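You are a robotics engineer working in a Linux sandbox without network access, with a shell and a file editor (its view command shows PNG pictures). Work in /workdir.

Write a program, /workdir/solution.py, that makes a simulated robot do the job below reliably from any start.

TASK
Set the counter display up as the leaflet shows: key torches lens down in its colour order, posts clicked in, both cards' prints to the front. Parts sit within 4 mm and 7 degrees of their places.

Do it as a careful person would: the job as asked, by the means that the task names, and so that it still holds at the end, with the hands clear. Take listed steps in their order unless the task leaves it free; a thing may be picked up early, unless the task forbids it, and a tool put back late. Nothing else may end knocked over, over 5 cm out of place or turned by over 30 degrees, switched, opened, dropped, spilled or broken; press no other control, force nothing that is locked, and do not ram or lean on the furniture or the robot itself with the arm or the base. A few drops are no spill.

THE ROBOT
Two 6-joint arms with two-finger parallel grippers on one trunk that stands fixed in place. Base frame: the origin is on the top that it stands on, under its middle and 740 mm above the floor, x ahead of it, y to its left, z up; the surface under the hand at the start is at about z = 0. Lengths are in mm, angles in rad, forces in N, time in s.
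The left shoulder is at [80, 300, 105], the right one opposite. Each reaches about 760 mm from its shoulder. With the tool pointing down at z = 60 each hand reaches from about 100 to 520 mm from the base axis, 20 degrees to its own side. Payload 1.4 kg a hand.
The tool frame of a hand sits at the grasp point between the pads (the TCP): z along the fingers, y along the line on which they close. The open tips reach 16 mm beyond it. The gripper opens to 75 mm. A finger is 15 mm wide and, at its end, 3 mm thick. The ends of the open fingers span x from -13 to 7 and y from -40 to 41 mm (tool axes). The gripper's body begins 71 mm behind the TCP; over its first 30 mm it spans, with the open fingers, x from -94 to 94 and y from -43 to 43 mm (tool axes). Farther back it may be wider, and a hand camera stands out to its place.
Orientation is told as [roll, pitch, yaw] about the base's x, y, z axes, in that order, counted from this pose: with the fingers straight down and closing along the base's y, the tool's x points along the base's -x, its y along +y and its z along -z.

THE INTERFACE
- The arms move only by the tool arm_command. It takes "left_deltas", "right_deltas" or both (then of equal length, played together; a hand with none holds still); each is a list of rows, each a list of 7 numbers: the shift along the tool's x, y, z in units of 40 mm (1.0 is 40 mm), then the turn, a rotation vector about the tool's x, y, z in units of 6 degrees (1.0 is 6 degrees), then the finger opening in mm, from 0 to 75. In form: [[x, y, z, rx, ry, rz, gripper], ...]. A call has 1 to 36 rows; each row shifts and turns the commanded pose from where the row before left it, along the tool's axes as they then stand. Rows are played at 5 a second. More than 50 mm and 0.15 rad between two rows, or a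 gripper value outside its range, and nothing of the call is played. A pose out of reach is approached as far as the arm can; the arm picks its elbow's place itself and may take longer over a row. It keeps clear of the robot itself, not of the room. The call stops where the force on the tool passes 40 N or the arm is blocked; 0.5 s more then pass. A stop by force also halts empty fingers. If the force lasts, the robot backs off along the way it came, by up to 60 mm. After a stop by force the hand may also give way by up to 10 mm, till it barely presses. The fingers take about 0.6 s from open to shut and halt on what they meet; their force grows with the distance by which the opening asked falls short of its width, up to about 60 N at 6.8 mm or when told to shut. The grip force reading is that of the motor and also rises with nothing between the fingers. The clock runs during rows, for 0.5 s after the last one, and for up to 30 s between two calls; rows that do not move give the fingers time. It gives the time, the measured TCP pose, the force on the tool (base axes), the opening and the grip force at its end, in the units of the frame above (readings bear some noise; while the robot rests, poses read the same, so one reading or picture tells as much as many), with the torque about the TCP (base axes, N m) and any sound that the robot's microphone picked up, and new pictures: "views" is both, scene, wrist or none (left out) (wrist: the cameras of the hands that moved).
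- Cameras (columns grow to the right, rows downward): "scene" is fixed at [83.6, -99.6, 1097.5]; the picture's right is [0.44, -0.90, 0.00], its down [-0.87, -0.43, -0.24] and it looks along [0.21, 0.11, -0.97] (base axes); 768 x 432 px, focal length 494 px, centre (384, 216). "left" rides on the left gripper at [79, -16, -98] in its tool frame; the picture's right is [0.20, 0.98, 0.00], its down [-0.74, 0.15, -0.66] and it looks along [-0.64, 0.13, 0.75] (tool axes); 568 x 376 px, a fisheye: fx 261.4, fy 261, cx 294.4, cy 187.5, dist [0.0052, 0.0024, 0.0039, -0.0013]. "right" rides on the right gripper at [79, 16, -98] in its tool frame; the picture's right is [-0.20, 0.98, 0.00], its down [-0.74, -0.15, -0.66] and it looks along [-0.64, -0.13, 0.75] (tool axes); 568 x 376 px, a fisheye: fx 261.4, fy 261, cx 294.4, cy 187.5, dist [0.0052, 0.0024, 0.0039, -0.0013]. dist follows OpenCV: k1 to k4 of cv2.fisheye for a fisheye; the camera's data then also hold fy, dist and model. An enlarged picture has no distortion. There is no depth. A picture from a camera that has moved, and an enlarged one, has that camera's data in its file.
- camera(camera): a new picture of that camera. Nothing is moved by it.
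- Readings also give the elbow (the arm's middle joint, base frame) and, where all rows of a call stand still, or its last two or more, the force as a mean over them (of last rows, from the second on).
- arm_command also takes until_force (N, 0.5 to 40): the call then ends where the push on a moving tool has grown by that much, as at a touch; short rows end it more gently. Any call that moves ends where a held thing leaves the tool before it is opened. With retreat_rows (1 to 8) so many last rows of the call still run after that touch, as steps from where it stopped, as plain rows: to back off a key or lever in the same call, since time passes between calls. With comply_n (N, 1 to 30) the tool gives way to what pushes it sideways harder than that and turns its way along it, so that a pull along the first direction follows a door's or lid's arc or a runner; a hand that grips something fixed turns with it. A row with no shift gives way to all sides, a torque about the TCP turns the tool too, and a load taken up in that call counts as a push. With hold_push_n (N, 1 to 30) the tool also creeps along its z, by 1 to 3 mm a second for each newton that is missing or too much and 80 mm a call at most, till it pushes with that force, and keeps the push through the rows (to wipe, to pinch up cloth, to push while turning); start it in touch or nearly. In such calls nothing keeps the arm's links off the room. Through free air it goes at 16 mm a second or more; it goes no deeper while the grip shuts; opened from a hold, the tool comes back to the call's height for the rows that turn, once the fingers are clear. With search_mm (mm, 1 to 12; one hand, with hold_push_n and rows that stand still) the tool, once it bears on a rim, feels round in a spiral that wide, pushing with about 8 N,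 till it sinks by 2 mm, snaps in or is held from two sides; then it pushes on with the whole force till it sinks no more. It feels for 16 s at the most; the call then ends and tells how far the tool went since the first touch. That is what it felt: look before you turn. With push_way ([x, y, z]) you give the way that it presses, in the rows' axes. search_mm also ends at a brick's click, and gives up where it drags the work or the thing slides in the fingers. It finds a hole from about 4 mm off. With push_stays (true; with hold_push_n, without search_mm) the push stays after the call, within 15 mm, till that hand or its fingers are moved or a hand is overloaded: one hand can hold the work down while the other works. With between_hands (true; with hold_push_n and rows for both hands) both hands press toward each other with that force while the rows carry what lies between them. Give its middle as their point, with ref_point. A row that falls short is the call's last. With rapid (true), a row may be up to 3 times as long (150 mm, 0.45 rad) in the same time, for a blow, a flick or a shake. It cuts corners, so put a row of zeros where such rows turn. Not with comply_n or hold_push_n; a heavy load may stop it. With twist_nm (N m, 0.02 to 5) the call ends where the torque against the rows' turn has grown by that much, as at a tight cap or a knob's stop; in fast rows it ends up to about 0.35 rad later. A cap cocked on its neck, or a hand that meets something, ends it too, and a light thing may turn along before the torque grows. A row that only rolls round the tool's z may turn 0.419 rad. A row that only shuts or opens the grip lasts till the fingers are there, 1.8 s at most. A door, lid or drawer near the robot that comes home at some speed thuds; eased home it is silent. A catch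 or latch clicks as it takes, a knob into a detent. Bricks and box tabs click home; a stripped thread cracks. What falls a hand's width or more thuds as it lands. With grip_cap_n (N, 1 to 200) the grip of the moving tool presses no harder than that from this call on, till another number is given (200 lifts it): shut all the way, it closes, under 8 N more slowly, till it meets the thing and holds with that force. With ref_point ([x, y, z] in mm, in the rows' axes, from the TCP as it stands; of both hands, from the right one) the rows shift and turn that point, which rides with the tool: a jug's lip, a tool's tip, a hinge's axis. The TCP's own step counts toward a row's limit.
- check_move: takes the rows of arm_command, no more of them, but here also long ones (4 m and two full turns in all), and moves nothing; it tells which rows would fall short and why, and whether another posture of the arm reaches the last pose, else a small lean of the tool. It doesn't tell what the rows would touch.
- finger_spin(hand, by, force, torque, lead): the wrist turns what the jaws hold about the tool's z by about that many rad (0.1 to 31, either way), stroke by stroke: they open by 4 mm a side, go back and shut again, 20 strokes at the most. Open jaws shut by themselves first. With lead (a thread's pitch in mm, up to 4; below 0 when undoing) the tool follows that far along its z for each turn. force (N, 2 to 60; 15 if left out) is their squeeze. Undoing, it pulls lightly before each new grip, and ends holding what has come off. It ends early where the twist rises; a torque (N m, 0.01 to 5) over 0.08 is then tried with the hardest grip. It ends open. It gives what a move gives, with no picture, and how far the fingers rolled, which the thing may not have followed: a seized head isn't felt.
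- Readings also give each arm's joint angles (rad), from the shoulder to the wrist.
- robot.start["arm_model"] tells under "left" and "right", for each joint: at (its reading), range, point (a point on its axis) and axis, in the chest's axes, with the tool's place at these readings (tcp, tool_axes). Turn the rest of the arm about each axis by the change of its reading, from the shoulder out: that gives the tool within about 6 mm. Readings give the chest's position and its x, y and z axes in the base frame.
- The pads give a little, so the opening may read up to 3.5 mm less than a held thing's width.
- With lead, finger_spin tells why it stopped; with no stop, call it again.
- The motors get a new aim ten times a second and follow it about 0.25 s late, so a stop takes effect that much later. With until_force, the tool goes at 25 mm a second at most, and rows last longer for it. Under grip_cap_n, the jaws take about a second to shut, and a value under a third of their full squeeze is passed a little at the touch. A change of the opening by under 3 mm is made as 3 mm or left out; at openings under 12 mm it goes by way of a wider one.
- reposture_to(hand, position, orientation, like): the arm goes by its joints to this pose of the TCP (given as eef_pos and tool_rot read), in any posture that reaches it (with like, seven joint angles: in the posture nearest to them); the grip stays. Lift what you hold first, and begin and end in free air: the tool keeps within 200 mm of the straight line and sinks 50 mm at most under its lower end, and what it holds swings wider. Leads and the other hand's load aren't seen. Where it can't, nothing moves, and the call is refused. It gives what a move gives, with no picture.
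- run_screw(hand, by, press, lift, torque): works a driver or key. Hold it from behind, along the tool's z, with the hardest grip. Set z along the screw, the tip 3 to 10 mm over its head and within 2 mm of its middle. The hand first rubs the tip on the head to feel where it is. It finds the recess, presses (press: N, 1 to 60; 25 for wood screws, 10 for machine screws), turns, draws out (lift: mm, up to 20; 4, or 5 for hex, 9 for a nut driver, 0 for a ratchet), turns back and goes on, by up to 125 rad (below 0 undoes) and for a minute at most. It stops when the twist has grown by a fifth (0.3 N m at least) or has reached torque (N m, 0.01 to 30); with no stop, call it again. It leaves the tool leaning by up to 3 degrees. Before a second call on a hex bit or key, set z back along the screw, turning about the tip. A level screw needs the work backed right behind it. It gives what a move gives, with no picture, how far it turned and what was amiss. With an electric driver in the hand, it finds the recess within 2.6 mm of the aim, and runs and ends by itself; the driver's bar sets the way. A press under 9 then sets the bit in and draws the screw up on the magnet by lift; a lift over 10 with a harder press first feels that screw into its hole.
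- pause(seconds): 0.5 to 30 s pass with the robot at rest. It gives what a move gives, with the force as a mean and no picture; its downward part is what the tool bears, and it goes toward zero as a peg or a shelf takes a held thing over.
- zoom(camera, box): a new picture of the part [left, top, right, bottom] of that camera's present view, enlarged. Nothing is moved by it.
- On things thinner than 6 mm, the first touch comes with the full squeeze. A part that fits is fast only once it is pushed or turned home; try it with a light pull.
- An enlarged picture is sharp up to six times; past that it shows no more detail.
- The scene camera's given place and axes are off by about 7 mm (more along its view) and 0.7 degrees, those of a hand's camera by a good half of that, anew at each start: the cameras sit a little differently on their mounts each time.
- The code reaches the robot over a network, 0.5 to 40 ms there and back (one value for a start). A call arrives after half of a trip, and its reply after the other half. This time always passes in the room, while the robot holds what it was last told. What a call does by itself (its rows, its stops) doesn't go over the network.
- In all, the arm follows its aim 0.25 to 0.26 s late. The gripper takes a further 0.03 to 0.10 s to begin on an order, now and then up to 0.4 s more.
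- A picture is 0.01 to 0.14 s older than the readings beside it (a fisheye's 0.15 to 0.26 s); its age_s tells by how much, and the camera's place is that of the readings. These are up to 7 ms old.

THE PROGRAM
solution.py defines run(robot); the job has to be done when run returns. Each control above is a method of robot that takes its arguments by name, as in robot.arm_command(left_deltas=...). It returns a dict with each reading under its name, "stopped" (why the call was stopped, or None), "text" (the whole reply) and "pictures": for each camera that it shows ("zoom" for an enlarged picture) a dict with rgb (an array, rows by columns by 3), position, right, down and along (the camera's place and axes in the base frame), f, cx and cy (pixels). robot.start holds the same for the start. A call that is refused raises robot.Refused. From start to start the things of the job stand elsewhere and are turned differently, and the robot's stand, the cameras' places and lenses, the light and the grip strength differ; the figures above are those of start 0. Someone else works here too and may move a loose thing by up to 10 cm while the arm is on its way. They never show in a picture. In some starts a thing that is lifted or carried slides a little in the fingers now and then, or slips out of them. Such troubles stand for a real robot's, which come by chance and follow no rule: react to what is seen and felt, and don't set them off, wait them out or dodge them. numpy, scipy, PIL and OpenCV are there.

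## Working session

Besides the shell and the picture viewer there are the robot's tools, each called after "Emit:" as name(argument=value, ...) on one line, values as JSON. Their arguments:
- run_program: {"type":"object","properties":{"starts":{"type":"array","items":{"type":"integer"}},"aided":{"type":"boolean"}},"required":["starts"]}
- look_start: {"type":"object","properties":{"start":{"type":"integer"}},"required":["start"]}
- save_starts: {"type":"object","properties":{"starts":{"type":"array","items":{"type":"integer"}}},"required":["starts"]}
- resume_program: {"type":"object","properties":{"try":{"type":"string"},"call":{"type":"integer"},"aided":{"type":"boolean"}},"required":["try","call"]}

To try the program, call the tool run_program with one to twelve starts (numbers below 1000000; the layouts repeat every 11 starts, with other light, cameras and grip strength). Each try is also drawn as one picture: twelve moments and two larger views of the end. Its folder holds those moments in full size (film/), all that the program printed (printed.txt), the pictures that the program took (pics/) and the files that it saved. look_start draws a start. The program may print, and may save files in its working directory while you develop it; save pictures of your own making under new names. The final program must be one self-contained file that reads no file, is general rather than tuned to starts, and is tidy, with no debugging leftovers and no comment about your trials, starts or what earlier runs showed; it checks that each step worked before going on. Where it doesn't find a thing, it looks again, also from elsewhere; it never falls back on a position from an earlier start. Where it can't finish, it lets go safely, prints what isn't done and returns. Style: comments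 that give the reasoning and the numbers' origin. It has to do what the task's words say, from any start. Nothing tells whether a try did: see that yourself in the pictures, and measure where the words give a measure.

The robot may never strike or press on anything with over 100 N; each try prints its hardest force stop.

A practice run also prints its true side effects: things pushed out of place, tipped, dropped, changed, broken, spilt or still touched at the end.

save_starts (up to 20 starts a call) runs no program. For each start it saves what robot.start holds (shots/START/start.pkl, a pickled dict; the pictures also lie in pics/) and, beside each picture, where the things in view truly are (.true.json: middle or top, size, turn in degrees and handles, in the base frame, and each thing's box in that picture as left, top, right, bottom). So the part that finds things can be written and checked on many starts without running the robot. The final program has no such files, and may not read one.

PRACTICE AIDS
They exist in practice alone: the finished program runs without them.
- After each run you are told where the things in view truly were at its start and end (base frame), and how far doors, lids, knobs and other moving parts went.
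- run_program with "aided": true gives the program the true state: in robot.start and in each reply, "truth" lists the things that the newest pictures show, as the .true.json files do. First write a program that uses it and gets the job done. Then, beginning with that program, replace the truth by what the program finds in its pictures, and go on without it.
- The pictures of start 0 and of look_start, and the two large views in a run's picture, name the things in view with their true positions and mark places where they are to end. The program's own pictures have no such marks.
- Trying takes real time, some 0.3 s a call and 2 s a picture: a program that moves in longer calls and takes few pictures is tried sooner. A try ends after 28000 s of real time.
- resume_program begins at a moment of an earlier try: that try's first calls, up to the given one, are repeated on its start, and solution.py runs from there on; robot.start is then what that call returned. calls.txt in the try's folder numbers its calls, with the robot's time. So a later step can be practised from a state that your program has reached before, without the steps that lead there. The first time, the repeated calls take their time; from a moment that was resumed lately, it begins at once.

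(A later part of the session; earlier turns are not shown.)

```bash
cd /workdir; cat src/j_skill.py src/k_job.py
```

```text
# ----------------------------------------------------------------------------
# Taking, handing over and setting in
# ----------------------------------------------------------------------------
class Worker(Cell):
    def confirm(self, hand, thing):
        """Looks whether a thing, and what it stands on, is still where the plan has it."""
        loose, before = thing.stack[0], thing.pose
        if self.in_sight(hand, loose) > 0.15:
            group = [member for member in self.group(loose) if not member.shape.smooth or member is loose]
            view = self.close_view(hand, group, 20)
            if not self.follow(view, group):
                if loose.parent is None:
                    self.lose(loose)
                raise Trouble(f"the {loose.name} is not where it was")
        distance, angle = apart(before, thing.pose)
        if distance > 15 or angle > 12 * DEG:
            raise Trouble(f"the {loose.name} has moved")

    def look_over(self, things):
        """Looks from ever new places till each thing is made out in its seat. What is not, counts as lost."""
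        misses, used = dict.fromkeys(things, 0), []
        for _ in range(8):
            pending = [thing for thing in misses if misses[thing] < 3]
            if not pending:
                break
            points = np.array([apply(thing.pose, thing.shape.box[-1] * Z) for thing in pending])
            hand, _ = self.move_to_see([hand for hand in self.hands.values() if hand.held is None], points, np.ones(len(points)), (170, 330),
                                       lambda along: np.min([np.ones(len(along))] + [norm(along - way, axis=1) for way in used], 0))
            used.append(hand.camera.pose[:3, 2])
            self.confirm(hand, pending[0].stack[0])
            for thing in pending:
                if self.in_sight(hand, thing) > 0.35:
                    misses[thing] += 1
                    if self.follow(self.close_view(hand, [thing]), [thing]):
                        del misses[thing]
        missing = [thing for thing in misses if misses[thing] > 1]
        for thing in missing:
            self.lose(thing)
        if missing:
            raise Trouble("not seen in its seat: " + ", ".join(thing.name for thing in missing))

    def look_in_hand(self, hand):
        return self.follow(self.close_view(hand, [hand.held]), [hand.held])

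    def grip(self, hand, thing, grasp):
        """Comes to a grasp in stages, with a look at each, and shuts the fingers on the thing."""
        tool, width, opening, _ = grasp
        way = hand.way_out(thing.pose @ tool, opening, self.obstacles(hand))
        hand.travel(hand.posture(moved(thing.pose @ tool, way)), opening)
        self.confirm(hand, thing)
        hand.settle(moved(thing.pose @ tool, 0.5 * way), 1.5)
        view = self.close_view(hand, [thing])
        if not self.follow(view, thing.stack):
            self.confirm(hand, thing)
        if len(thing.stack) > 1:
            self.follow(view, [thing])
        hand.settle(thing.pose @ tool, 0.8, tries=4)
        slip = to_vector(inv(hand.pose) @ thing.pose @ tool)
        hand.jaws(0, thing.kind.squeeze)
        # The pads give, so the opening reads up to 3.5 mm under the width.
        if not max(width - 5, 0.6) < hand.opening < width + 2.5:
            missed = hand.opening
            hand.jaws(opening)
            hand.glide(moved(hand.pose, way))
            raise Trouble(f"the fingers shut to {missed:.0f} mm on the {thing.name}, not to {width:.0f} mm")
        # The pads have centred the thing and turned it flat against them.
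        thing.put(hand.pose @ from_vector(slip * (1, 0, 1, 0, 1, 0)) @ inv(tool), SLID / 3, SLID, hand, hand.pose)
        hand.held, hand.held_width = thing, hand.opening

    def take(self, hand, thing, grasp):
        rise = thing.seat.depth + 15 if thing.seat else 30
        self.grip(hand, thing, grasp)
        hand.glide(moved(hand.pose, rise * Z), pace=8)
        self.look_in_hand(hand)

    def let_go(self, hand):
        """Opens and draws back. The command is first set to where the hand is, so that it does not spring."""
        opening = released(hand.held_width + 1)
        hand.held = None
        hand.glide(hand.pose, free=False)
        hand.jaws(opening)
        hand.glide(moved(hand.pose, hand.way_out(hand.pose, opening, self.obstacles(hand))), pace=10)

    def hand_over(self, giver, pose, grasp):
        thing = giver.held
        giver.travel(giver.posture(pose @ inv(thing.local)))
        self.look_in_hand(giver)
        giver.settle(pose @ inv(thing.local), 2)
        taker = self.other(giver)
        self.grip(taker, thing, grasp)
        self.let_go(giver)
        self.look_in_hand(taker)

    def second_eye(self, hand, points, final):
        """Brings the other hand's camera to look across the way of this one's, which judges depth poorly."""
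        ray = unit(points.mean(0) - hand.camera.pose[:3, 3])
        try:
            return [self.move_to_see([self.other(hand)], points, np.ones(len(points)), (170, 340),
                                     lambda along: norm(np.cross(along, ray), axis=1) - 0.3, hand.blocks(final))[0]]
        except NoWay:
            return []

    def sight(self, eyes, thing, seat, points):
        """Pictures that show a thing and its seat together. Tells whether the thing was made out in one."""
        seen = False
        for eye in eyes:
            view = self.view(eye, np.vstack([points, apply(thing.pose, thing.shape.box)]))
            self.follow(view, seat.parent.stack + list(seat.guides))
            seen |= self.follow(view, [thing])
        return seen

    def lower(self, hand, seat, twin, eyes, points):
        """Lines the held thing up over the seat's mouth and lowers it. Tells whether it went all the way down."""
        thing = hand.held

        def tool(height, aside=np.zeros(3)):
            return moved(seat.pose @ shift(z=height) @ twin @ inv(thing.local), aside)

        def down():
            return (inv(seat.pose) @ thing.pose)[2, 3] < seat.catch + 1.3

        for gap, near in ((6, 1.2), (3, 0.6)):
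            hand.settle(tool(seat.depth + gap), near, thing.local[:3, 3])
            if not self.sight(eyes, thing, seat, points):
                raise Trouble(f"the {thing.name} can't be made out in the hand")
        hand.settle(tool(seat.depth + 2), 0.5, thing.local[:3, 3])
        for height in np.arange(seat.depth - 6, 0, -15):
            hand.glide(tool(height), pace=5, free=False)
            if (inv(seat.pose) @ thing.pose)[2, 3] > height + 5:
                return False
        # The soft arm presses with some 0.4 N for each mm of overshoot; a small circle helps the chamfers.
        for over, radius in ((2, 0), (5, 0), (5, 1.5)):
            for angle in range(0, 361 if radius else 1, 90):
                hand.glide(tool(-over, radius * level(angle)), pace=5, free=False)
                if down():
                    return True
        return False

    def set_in(self, hand, seat, twin):
        thing = hand.held
        hovers = hand.posture(moved(seat.pose @ twin @ inv(thing.local), np.outer(seat.depth + np.array([40, 30, 20, 12]), Z)))
        hand.travel(hovers[np.minimum(leeway(hovers), 0.08).argmax()])
        self.confirm(hand, seat.parent)
        self.look_in_hand(hand)
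        (x, y, _), top = thing.shape.box[-1], seat.depth
        points = apply(seat.pose, box((-x - 12, x + 12), (-y - 12, y + 12), (top - 5, top + 15)))
        hand.settle(seat.pose @ shift(z=top + 10) @ twin @ inv(thing.local), 2, thing.local[:3, 3])
        eyes = self.second_eye(hand, points, hand.posture(seat.pose @ twin @ inv(thing.local))) + [hand]
        self.snapped = False
        for _ in range(3):
            if self.lower(hand, seat, twin, eyes, points):
                break
            hand.glide(seat.pose @ shift(z=top + 6) @ twin @ inv(thing.local), pace=6, free=False)
        else:
            raise Trouble(f"the {thing.name} does not go into its seat")
        if seat.catch:
            self.press_home(hand)
        slack = SPUN if thing.shape.smooth else LIFTED
        thing.put(between(thing.pose @ twin, seat.pose, 0.7), slack / 2, slack, seat.parent)
        thing.seat = seat
        self.let_go(hand)
        if not self.sight(eyes, thing, seat, points):
            self.look_over([thing])

    def press_home(self, hand):
        """Presses ever harder till the catch is heard. Friction takes a fifth, so the last try is just under 40 N."""
        posture, point = hand.q.copy(), hand.held.centre
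        hand.jaws(0, 60)
        try:
            for force in (16, 24, 32, 40, 47):
                if not self.snapped:
                    hand.press(posture, point, force)
        except Trouble:
            if not self.snapped:
                raise
        finally:
            hand.press(posture, point, 2)
        if not self.snapped:
            raise Trouble(f"the {hand.held.name} does not click in")

    def lay_down(self, hand, pose):
        thing = hand.held
        hand.travel(hand.posture(moved(pose @ inv(thing.local), 35 * Z)))
        self.look_in_hand(hand)
        hand.settle(moved(pose @ inv(thing.local), 6 * Z), 1.5)
        self.put_down(hand, pose)

    def put_down(self, hand, pose):
        thing = hand.held
        hand.glide(moved(pose @ inv(thing.local), -2.5 * Z), pace=4, free=False)
        thing.put(on_table(*thing.pose[:2, 3], yaw_of(thing.pose @ inv(pose))) @ shift(*-pose[:2, 3]) @ pose, NUDGED, NUDGED)
        self.let_go(hand)
        self.confirm(hand, thing)

    def recover(self, trouble):
        """After a trouble: a hand that has lost its load forgets it, and the thing is sought round that place."""
        print(f"{trouble}; trying again")
        for hand in self.hands.values():
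            if hand.held is not None and hand.emptied():
                thing, hand.held = hand.held, None
                self.lose(thing)

    def put_all_down(self):
        """Lays whatever a hand holds on the nearest free place."""
        for hand in self.hands.values():
            thing = hand.held
            if thing is None:
                continue
            rest = max(thing.kind.rests, key=lambda rest: rest[2, :3] @ thing.pose[2, :3])
            x, y, yaw = self.random.normal(size=(3, 800)) * self.random.uniform(0, 1, 800) * [[150], [200], [1]]
            poses = on_table(thing.pose[0, 3] + x, thing.pose[1, 3] + y, yaw_of(thing.pose @ inv(rest)) + yaw) @ rest
            plan = Plan(self, thing)
            costs = plan.leaving(hand, poses)[:, -1] + shortfall(room(thing.kind, poses, plan.blocks), 3, 30) + np.hypot(x, y) / 50 + np.abs(yaw)
            if not np.isfinite(costs.min()):
                raise NoWay(f"no place to lay the {thing.name} down")
            self.lay_down(hand, poses[costs.argmin()])

    def bring(self, thing, seat):
        """Takes one planned step after another, till the thing is seen to sit in its seat."""
        troubles = 0
        for _ in range(30):
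            try:
                self.search([part.stack[0] for part in (thing, seat.parent)])
                # What has clicked in or carries other parts is not taken out again.
                if seat.holds(thing, 3, 5) or (thing.seat is seat and (seat.catch or len(self.group(thing)) > 1)):
                    return
                hand, step, *details = Plan(self, thing, 0.7 * troubles).next_step(seat)
                if step == "take":
                    self.take(hand, thing, *details)
                else:
                    {"set in": self.set_in, "hand over": self.hand_over, "lay down": self.lay_down}[step](hand, *details)
            except Trouble as trouble:
                troubles += 1
                self.recover(trouble)
                if troubles > 10:
                    break
        raise Trouble(f"the {thing.name} could not be brought to its place")

    def level_way(self, hand, thing, tool, goal):
        """The height and poses by which a tray goes to a goal: it slides if it can, else it goes low over the parts."""
        obstacles = Obstacles(self.fixed_blocks() + self.thing_blocks([thing]), -np.inf)
        line = hand.frames_at(np.linspace(*hand.posture(np.array([thing.pose, goal]) @ tool), 25))[6] @ inv(tool)
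        way = on_table(line[:, 0, 3], line[:, 1, 3], yaw_of(line))
        # The rack is held far from its centre of mass, so it can only slide.
        for height in (0, 48, 72) if thing.kind is BASE else (0,):
            q = hand.posture(moved(way @ tool, height * Z))
            if leeway(q).min() > 0.02 and hand.clearance(q, obstacles, 30, load=apply(inv(tool), thing.kind.points)).min() > 8 + height / 6:
                return height, way
        return None

    def best_move(self, thing, poses, costs):
        """The cheapest move to one of these poses: (cost, hand, grasp, goal, level way or None)."""
        plan, options = Plan(self, thing), []
        poses, costs = poses[np.isfinite(costs)], costs[np.isfinite(costs)]
        for hand in self.hands.values():
            taking = plan.taking(hand, [thing.pose])
            plan.costs[hand][np.isinf(taking[0])] = np.inf
            total = taking + plan.leaving(hand, poses) + costs[:, None]
            for k in np.argsort(total.min(1))[:min(40, np.isfinite(total).any(1).sum())]:
                grasp = plan.grasps[total[k].argmin()]
                if thing.kind not in (BASE, RACK):
                    options.append((total[k].min(), hand, grasp, poses[k], None))
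                elif way := self.level_way(hand, thing, grasp[0], poses[k]):
                    options.append((total[k].min() + way[0] / 50, hand, grasp, poses[k], way))
        return min(options, key=lambda option: option[0], default=(np.inf, None, None, None, None))

    def move(self, thing, hand, grasp, goal, level_way):
        if hand is None:
            raise NoWay(f"no way to move the {thing.name}")
        if level_way is None:
            self.take(hand, thing, grasp)
            self.lay_down(hand, goal)
            return
        height, way = level_way
        self.other(hand).park()
        self.grip(hand, thing, grasp)
        if height:
            hand.settle(moved(way[0] @ inv(thing.local), height * Z), 3, tries=3)
            self.look_in_hand(hand)
        hand.trace(hand.posture(moved(way @ inv(thing.local), (height + 1) * Z)))
        hand.settle(moved(goal @ inv(thing.local), (height > 0) * 10 * Z), 4, tries=2)
        hand.droop[:] = 0
        self.put_down(hand, goal)

    def clear_away(self, thing, wanted):
        """Lays a part elsewhere, turned much as it is, since the blocks in wanted need its place."""
        x, y, yaw = self.random.uniform((130, self.side_wall + 150, -0.6), (480, self.far_left - 100, 0.6), (1200, 3)).T
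        poses = on_table(x, y, yaw) @ shift(*-thing.centre[:2]) @ thing.pose
        costs = shortfall(room(thing.kind, poses, self.fixed_blocks() + self.thing_blocks([thing])), 20, 55)
        costs += shortfall(room(thing.kind, poses, wanted), 60, 110) + np.hypot(x - thing.centre[0], y - thing.centre[1]) / 150
        self.move(thing, *self.best_move(thing, poses, costs)[1:])
# ----------------------------------------------------------------------------
# The job
# ----------------------------------------------------------------------------
class Job(Worker):
    def __init__(self, robot):
        super().__init__(robot)
        self.leaflet, self.rack, self.base = self.add(LEAFLET), self.add(RACK), self.add(BASE)
        self.tall_step, self.low_step = self.add(TALL_STEP), self.add(LOW_STEP)
        self.torches = [self.add(kind) for kind in 2 * list(TORCHES.values())]
        self.caps = [self.add(CAP), self.add(CAP)]
        self.posts, self.header, self.price = [self.add(POST), self.add(POST)], self.add(HEADER), self.add(PRICE)
        for thing, x, y, depth in ((self.posts[0], -100, 0, 20), (self.posts[1], 100, 0, 20), (self.header, 0, 52, 14), (self.price, 0, 0, 10)):
            thing.put(shift(x, y, RACK_TOP), spread(0.3, 0.05, 0.3, 0.2), spread(0.7, 0.3, 1.5, 0.5), self.rack)
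            thing.seat = Seat(self.rack, thing.home, depth)
        self.order, self.places, self.rack_home = None, [], None

    def survey(self):
        for hand in self.hands.values():
            hand.rise()
            self.calibrate(hand)
            hand.park()
        loose = [thing for thing in self.things if thing.parent is None]
        self.search(loose)
        # The job's things stand clear of the side wall, the rack by 310 mm or more, and clear of other work.
        self.side_wall = min(self.side_wall, self.rack.centre[1] - 310, min(thing.centre[1] for thing in loose) - 180)
        self.far_left = max(self.leaflet.centre[1] + 420, max(thing.centre[1] for thing in loose) + 130)
        # An arm's errors come apart only in views from several postures.
        for hand in 2 * [self.left, self.right]:
            points = np.array([thing.centre for thing in loose])
            self.move_to_see([hand], points, self.random.uniform(0.2, 1, len(loose)), (220, 380))
            self.take_bearings(hand, 3)
        self.rack_home = self.rack.pose

    def read_leaflet(self):
        points = apply(self.leaflet.pose, LEAFLET_DISCS)
        readings, hand, inward = [], None, (self.leaflet.pose @ LEAFLET_LEAN)[:3, 1]
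        for _ in range(6):
            view = self.close_view(hand, [Fixture(LEAFLET.sketch, self.leaflet.pose)])
            if self.follow(view, [self.leaflet]):
                order = colour_order(view, self.leaflet)
                if order and order in readings:
                    self.order = order
                    self.places = self.seats()
                    return
                readings.append(order)
            hand, _ = self.move_to_see(self.hands.values(), points, np.ones(8), (200, 450), lambda along: along @ inward)
            self.wide_view(hand)
        raise Trouble("the leaflet's colours could not be read twice alike")

    def place_base(self):
        """An arm reaches all seats well with the base 320 mm off and turned 65 degrees from facing it: the fingers
        have to lean along the header card to get high enough, and the wrist leans outward much better than aside."""
        foot = min((hand.local[:3, 3] for hand in self.hands.values()), key=lambda foot: norm(foot - self.rack.centre))
        inward, random, n = -np.sign(foot[1]), self.random, 1500
        reach, bearing = random.normal(325, 50, n), inward * random.uniform(-20, 75, n) * DEG
        places = on_table(foot[0] + reach * np.cos(bearing), foot[1] + reach * np.sin(bearing),
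                          bearing + (random.choice((-1, 1), n) * random.normal(65, 16, n) - 90) * DEG)
        small = [self.low_step, self.tall_step] + self.torches + self.caps
        for attempt in range(12):
            try:
                self.put_all_down()
                self.search([self.base] + small)
                poses = np.array([self.base.pose, *places])
                out = poses[:, :3, 3] - foot
                facing = np.arccos((unit(out) * poses[:, :3, 1]).sum(1).clip(-1, 1)) / DEG
                costs = ((norm(out, axis=1) - 320) / 40) ** 2 + ((facing - 65) / 12) ** 2
                costs += ((inward * np.arctan2(out[:, 1], out[:, 0]) / DEG - 20) / 25) ** 2
                # The hand leans toward the same end of the header card at the rack as at the base.
                costs += 8 * np.maximum(0, -(unit(out) * poses[:, :3, 0]).sum(1) * (unit(self.rack.pose[:3, 3] - foot) @ self.rack.pose[:3, 0]))
                # The hand needs room round the display. A part nearer than 40 mm is cleared away, at a price.
                costs += shortfall(room(BASE, poses, self.thing_blocks([self.base] + small)), 25, 130)
                costs += shortfall(room(BASE, poses, self.fixed_blocks()), 15, 50)
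                gaps = np.array([room(BASE, poses, thing.blocks()) for thing in small])
                costs += np.minimum(shortfall(gaps, 40, 75), 4).sum(0)
                cost, *move = self.best_move(self.base, places, costs[1:])
                stay = not cost < costs[0] - 1.5 - 0.5 * attempt
                goal = self.base.pose if stay else move[2]
                in_the_way = [thing for thing in small if room(BASE, goal[None], thing.blocks())[0] < 40]
                if in_the_way:
                    self.clear_away(random.choice(in_the_way), placed(goal, BASE.blocks))
                elif stay:
                    return
                else:
                    self.move(self.base, *move)
            except Trouble as trouble:
                self.recover(trouble)

    def seats(self):
        """The seats in the leaflet's order, each with the parts that fit it."""
        # The low step goes first: beside the tall one there would be no room for a finger.
        seats = [(Seat(self.base, shift(0, y, BASE_TOP), 4.8), [step]) for step, y in ((self.low_step, -29.1), (self.tall_step, 20.9))]
        for (step, x), colour in zip(itertools.product((self.tall_step, self.low_step), CUPS), self.order):
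            seats.append((Seat(step, shift(x, 0, step.shape.box[-1, 2] - CUP_DEPTH), CUP_DEPTH),
                          [torch for torch in self.torches if torch.kind is TORCHES[colour]]))
        sockets = [Seat(self.base, shift(x, 59.05, BASE_TOP), 20, catch=2) for x in (-100, 100)]
        seats += [(socket, [post]) for socket, post in zip(sockets, self.posts)]
        seats.append((Seat(self.base, shift(0, 59.05, BASE_TOP + GROOVE_FOOT), POST_LENGTH - GROOVE_FOOT, self.posts), [self.header]))
        seats += [(Seat(post, shift(z=POST_LENGTH - CAP_DEPTH), CAP_DEPTH), self.caps) for post in self.posts]
        return seats + [(Seat(self.base, shift(0, -63.2, BASE_TOP), 9.7), [self.price])]

    def fill(self, seat, parts):
        free = [part for part in parts if part.seat is seat] or [part for part in parts if part.seat is None or part.parent is self.rack]
        part = min(free, key=lambda part: norm(part.centre - seat.pose[:3, 3]) - 1000 * isinstance(part.parent, Hand))
        if part in (self.header, self.price) and part.parent is self.rack:
            self.draw_rack_near()
        self.bring(part, seat)

    def draw_rack_near(self):
        """A card is taken with the fingers in its plane, which shortens the reach; if need be the rack is drawn nearer."""
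        seats = {parts[0]: seat for seat, parts in self.places if parts[0] in (self.header, self.price)}
        for _ in range(4):
            try:
                self.put_all_down()
                self.search([self.rack])
                x, y, yaw = self.random.normal((-50, 0, 0), (50, 50, 0.35), (800, 3)).T
                places = shift(*self.rack.pose[:2, 3]) @ on_table(x, y, yaw) @ turn(z=yaw_of(self.rack.pose))
                costs = np.zeros(len(places) + 1)
                for other in [other for other in seats if other.parent is self.rack]:
                    plan = Plan(self, other, without=[self.rack])
                    plan.aim_for(seats[other])
                    poses = np.array([self.rack.pose, *places]) @ other.local
                    costs += np.min([(plan.taking(hand, poses) + plan.finish[hand]).min(1) for hand in self.hands.values()], 0)
                if costs[0] < min(costs.min() + 5, 14):
                    break
                gaps = room(RACK, places, self.fixed_blocks() + self.thing_blocks([self.rack]))
                costs = costs[1:] + shortfall(gaps, 12, 50) + np.hypot(x, y) / 50 + np.abs(yaw) * 3
                self.move(self.rack, *self.best_move(self.rack, places, costs)[1:])
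            except Trouble as trouble:
                self.recover(trouble)

    def return_rack(self):
        home = self.rack_home
        for _ in range(4):
            try:
                self.put_all_down()
                self.search([self.rack])
                distance, angle = apart(self.rack.pose, home)
                if distance < 25 and angle < 12 * DEG:
                    return
                x, y, yaw = self.random.normal(0, (8, 8, 0.05), (100, 3)).T
                self.move(self.rack, *self.best_move(self.rack, home @ on_table(x, y, yaw), np.hypot(x, y) / 5)[1:])
            except Trouble as trouble:
                self.recover(trouble)
        raise Trouble("the rack is not back in its place")

    def undone(self, places, distance=4, angle=7):
        return [parts[0].name for seat, parts in places if not any(seat.holds(part, distance, angle) for part in parts)]

    def complete(self, places):
        """Fills the seats in their order, then looks them all over, since a finger may have brushed an earlier part."""
        for _ in range(4):
            for seat, parts in places:
                self.fill(seat, parts)
            try:
                self.look_over([part for seat, parts in places for part in parts if part.seat is seat])
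                if not self.undone(places, 3, 5):
                    return
            except Trouble as trouble:
                self.recover(trouble)

    def work(self):
        self.survey()
        self.read_leaflet()
        self.place_base()
        # The torches are looked over while the posts and the header card don't yet bar the way to them.
        self.complete(self.places[:10])
        self.complete(self.places)
        self.return_rack()

    def withdraw(self):
        """Leaves both hands empty and clear of the work."""
        for step in (self.put_all_down, self.left.park, self.right.park):
            for _ in range(3):
                try:
                    step()
                    break
                except Trouble as trouble:
                    self.recover(trouble)


def run(robot):
    job = Job(robot)
    try:
        job.work()
    except Trouble as trouble:
        print(f"Stopped: {trouble}.")
    job.withdraw()
    undone = job.undone(job.places) if job.places else ["all parts"]
    print("Not in place: " + ", ".join(undone) if undone else "The display is set up.")
```

Emit:
run_program(starts=[1,2,4], aided=true)

```text
start 1: the program ran to its end; ended at 400 s after 376 calls; force stops 0; side effects: none; picture: runs/023_start1/film.png
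truly, at the start (base frame, mm): display base middle [362.0, -108.0, 15.0], turned 4.0 degrees; low step middle [107.0, -107.0, 12.0], turned -86.0 degrees; key torch middle [478.0, 150.0, 11.0], turned 90.0 degrees; key torch middle [186.0, 78.0, 11.0], turned 93.0 degrees; key torch middle [406.0, 331.0, 11.0], turned 71.0 degrees; key torch middle [195.0, 231.0, 11.0], turned 60.0 degrees; tall step middle [220.0, -460.0, 24.0], turned -103.0 degrees; key torch middle [290.0, 183.0, 11.0], turned 69.0 degrees; key torch middle [414.0, 254.0, 11.0], turned 75.0 degrees; key torch middle [299.0, 342.0, 11.0], turned 35.0 degrees; key torch middle [485.0, 37.0, 11.0], turned 107.0 degrees; post cap middle [480.0, 284.0, 8.0], turned 47.0 degrees; post cap middle [311.0, 57.0, 8.0], turned -121.0 degrees; header card middle [586.0, -257.0, 36.0], turned -92.0 degrees; price card middle [534.0, -256.0, 23.0], turned -92.0 degrees; display post middle [537.0, -156.0, 84.0], turned -92.0 degrees
truly, at the end (base frame, mm): display base middle [362.0, -108.0, 15.0], turned 4.0 degrees; low step middle [365.0, -137.0, 22.0], turned -176.0 degrees; key torch middle [478.0, 150.0, 11.0], turned 90.0 degrees; key torch middle [186.0, 78.0, 11.0], turned 93.0 degrees; key torch middle [406.0, 331.0, 11.0], turned 71.0 degrees; key torch middle [195.0, 231.0, 11.0], turned 60.0 degrees; tall step middle [220.0, -460.0, 24.0], turned -103.0 degrees; key torch middle [290.0, 183.0, 11.0], turned 69.0 degrees; key torch middle [414.0, 254.0, 11.0], turned 75.0 degrees; key torch middle [299.0, 342.0, 11.0], turned 35.0 degrees; key torch middle [485.0, 37.0, 11.0], turned 107.0 degrees; post cap middle [480.0, 284.0, 8.0], turned 47.0 degrees; post cap middle [311.0, 57.0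, 8.0], turned -121.0 degrees; header card middle [586.0, -257.0, 36.0], turned -92.0 degrees; price card middle [534.0, -256.0, 23.0], turned -92.0 degrees; display post middle [537.0, -156.0, 84.0], turned -92.0 degrees
the base is not where it was; trying again
the fingers shut to 0 mm on the base, not to 9 mm; trying again
the base is not where it was; trying again
the base is not where it was; trying again
the base is not where it was; trying again
the base is not where it was; trying again
the base is not where it was; trying again
the base is not where it was; trying again
the base is not where it was; trying again
the fingers shut to 0 mm on the base, not to 9 mm; trying again
the base is not where it was; trying again
the base is not where it was; trying again
the base is not where it was; trying again
the base is not where it was; trying again
the base is not where it was; trying again
the base is not where it was; trying again
the base is not where it was; trying again
the base is not where it was; trying again
the base is not where it was; trying again
the base is not where it was; trying again
the base is not where it was; trying again
the base is not where it was; trying again
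the base is not where it was; trying again
Stopped: the low step could not be brought to its place.
Not in place: low step, tall step, green torch, purple torch, red torch, yellow torch, red torch, yellow torch, green torch, purple torch, post, post, header card, cap, cap, price card
real 612 s; misses 3.6/0

start 2: the program ran to its end; ended at 928 s after 653 calls; force stops 0; side effects: none; picture: runs/023_start2/film.png
truly, at the start (base frame, mm): display base middle [269.0, -273.0, 15.0], turned -12.0 degrees; low step middle [99.0, -493.0, 12.0], turned -46.0 degrees; key torch middle [418.0, -14.0, 11.0], turned 77.0 degrees; key torch middle [280.0, -130.0, 11.0], turned 101.0 degrees; key torch middle [384.0, 110.0, 11.0], turned 71.0 degrees; key torch middle [254.0, 39.0, 11.0], turned 77.0 degrees; tall step middle [432.0, -525.0, 24.0], turned -66.0 degrees; key torch middle [157.0, -66.0, 11.0], turned 98.0 degrees; key torch middle [407.0, 47.0, 11.0], turned 81.0 degrees; key torch middle [206.0, 118.0, 11.0], turned 95.0 degrees; key torch middle [385.0, -117.0, 11.0], turned 108.0 degrees; post cap middle [301.0, 196.0, 8.0], turned 16.0 degrees; post cap middle [452.0, 111.0, 8.0], turned 66.0 degrees; header card middle [581.0, -475.0, 36.0], turned -93.0 degrees; price card middle [529.0, -472.0, 23.0], turned -93.0 degrees; display post middle [534.0, -372.0, 84.0], turned -93.0 degrees
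truly, at the end (base frame, mm): display base middle [312.0, -287.0, 15.0], turned -5.0 degrees; low step middle [310.0, -317.0, 22.0], turned 175.0 degrees; key torch middle [339.0, -269.0, 74.0], turned -7.0 degrees; key torch middle [286.0, -315.0, 50.0], turned -6.0 degrees; key torch middle [334.0, -320.0, 50.0], turned -7.0 degrees; key torch middle [290.0, -265.0, 74.0], turned -7.0 degrees; tall step middle [314.0, -267.0, 34.0], turned -5.0 degrees; key torch middle [243.0, -261.0, 74.0], turned -6.0 degrees; key torch middle [382.0, -324.0, 50.0], turned -7.0 degrees; key torch middle [239.0, -310.0, 50.0], turned -7.0 degrees; key torch middle [387.0, -273.0, 74.0], turned -8.0 degrees; post cap middle [301.0, 196.0, 8.0], turned 16.0 degrees; post cap middle [452.0, 111.0, 8.0], turned 66.0 degrees; header card middle [581.0, -475.0, 36.0], turned -93.0 degrees; price card middle [529.0, -472.0, 23.0], turned -93.0 degrees; display post middle [218.0, -219.0, 88.0], turned -6.0 degrees
no free way for the right arm; trying again
no free way for the right arm; trying again
no free way for the right arm; trying again
no free way for the right arm; trying again
no free way for the right arm; trying again
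no free way for the right arm; trying again
no free way for the right arm; trying again
no free way for the right arm; trying again
no free way for the right arm; trying again
no free way for the right arm; trying again
no free way for the right arm; trying again
Stopped: the post could not be brought to its place.
no free way for the right arm; trying again
no free way for the right arm; trying again
no free way for the right arm; trying again
Not in place: post, header card, cap, cap, price card
real 1274 s; misses 1.8/1 1.4/1 0.7/1 1.0/2 0.8/2 0.7/1 1.0/3 0.7/4 0.9/3 1.5/2 3.2/1

start 4: the program ran to its end; ended at 1258 s after 1077 calls; force stops 0; side effects: none; picture: runs/023_start4/film.png
truly, at the start (base frame, mm): display base middle [182.0, 107.0, 15.0], turned 83.0 degrees; low step middle [261.0, -107.0, 12.0], turned -20.0 degrees; key torch middle [406.0, 386.0, 11.0], turned 75.0 degrees; key torch middle [382.0, 200.0, 11.0], turned 82.0 degrees; key torch middle [401.0, 516.0, 11.0], turned 63.0 degrees; key torch middle [194.0, 345.0, 11.0], turned 71.0 degrees; tall step middle [398.0, 60.0, 24.0], turned -158.0 degrees; key torch middle [287.0, 396.0, 11.0], turned 92.0 degrees; key torch middle [385.0, 448.0, 11.0], turned 81.0 degrees; key torch middle [206.0, 487.0, 11.0], turned 75.0 degrees; key torch middle [403.0, 316.0, 11.0], turned 59.0 degrees; post cap middle [572.0, 38.0, 8.0], turned 120.0 degrees; post cap middle [233.0, 570.0, 8.0], turned 64.0 degrees; header card middle [489.0, -168.0, 36.0], turned -90.0 degrees; price card middle [437.0, -169.0, 23.0], turned -90.0 degrees; display post middle [437.0, -69.0, 84.0], turned -90.0 degrees
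truly, at the end (base frame, mm): display base middle [264.0, -142.0, 15.0], turned 3.0 degrees; low step middle [265.0, -172.0, 22.0], turned 3.0 degrees; key torch middle [287.0, -121.0, 74.0], turned 3.0 degrees; key torch middle [335.0, -118.0, 74.0], turned 1.0 degrees; key torch middle [289.0, -171.0, 50.0], turned 1.0 degrees; key torch middle [239.0, -123.0, 74.0], turned 3.0 degrees; tall step middle [263.0, -122.0, 34.0], turned -177.0 degrees; key torch middle [190.0, -125.0, 74.0], turned 1.0 degrees; key torch middle [337.0, -169.0, 50.0], turned 2.0 degrees; key torch middle [193.0, -175.0, 50.0], turned 0.0 degrees; key torch middle [241.0, -174.0, 50.0], turned 1.0 degrees; post cap middle [161.0, -89.0, 165.0], turned -177.0 degrees; post cap middle [326.0, 53.0, 8.0], turned -18.0 degrees; header card middle [260.0, -83.0, 125.0], turned 3.0 degrees; price card middle [477.0, -284.0, 23.0], turned -67.0 degrees; display post middle [161.0, -89.0, 88.0], turned 3.0 degrees
the left arm has no way in or out; trying again
the purple torch does not go into its seat; trying again
the purple torch does not go into its seat; trying again
the purple torch does not go into its seat; trying again
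the purple torch does not go into its seat; trying again
the red torch can't be made out in the hand; trying again
the red torch can't be made out in the hand; trying again
the red torch can't be made out in the hand; trying again
the red torch can't be made out in the hand; trying again
the red torch can't be made out in the hand; trying again
the red torch can't be made out in the hand; trying again
the red torch can't be made out in the hand; trying again
the right arm has no way in or out; trying again
the right arm has no way in or out; trying again
the right arm has no way in or out; trying again
the right arm has no way in or out; trying again
the right arm has no way in or out; trying again
the right arm has no way in or out; trying again
the right arm has no way in or out; trying again
the right arm has no way in or out; trying again
the right arm has no way in or out; trying again
the right arm has no way in or out; trying again
the right arm has no way in or out; trying again
the right arm has no way in or out; trying again
the right arm has no way in or out; trying again
the right arm has no way in or out; trying again
the right arm has no way in or out; trying again
the right arm has no way in or out; trying again
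the right arm has no way in or out; trying again
the right arm has no way in or out; trying again
the right arm has no way in or out; trying again
the right arm has no way in or out; trying again
the right arm has no way in or out; trying again
Stopped: the cap could not be brought to its place.
Not in place: cap, price card
real 1769 s; misses 1.4/1 0.5/0 0.9/1 1.8/2 0.6/1 0.8/1 1.0/1 1.0/1 0.5/1 0.6/2 0.7/0 0.2/0 0.4/0 0.2/1
```

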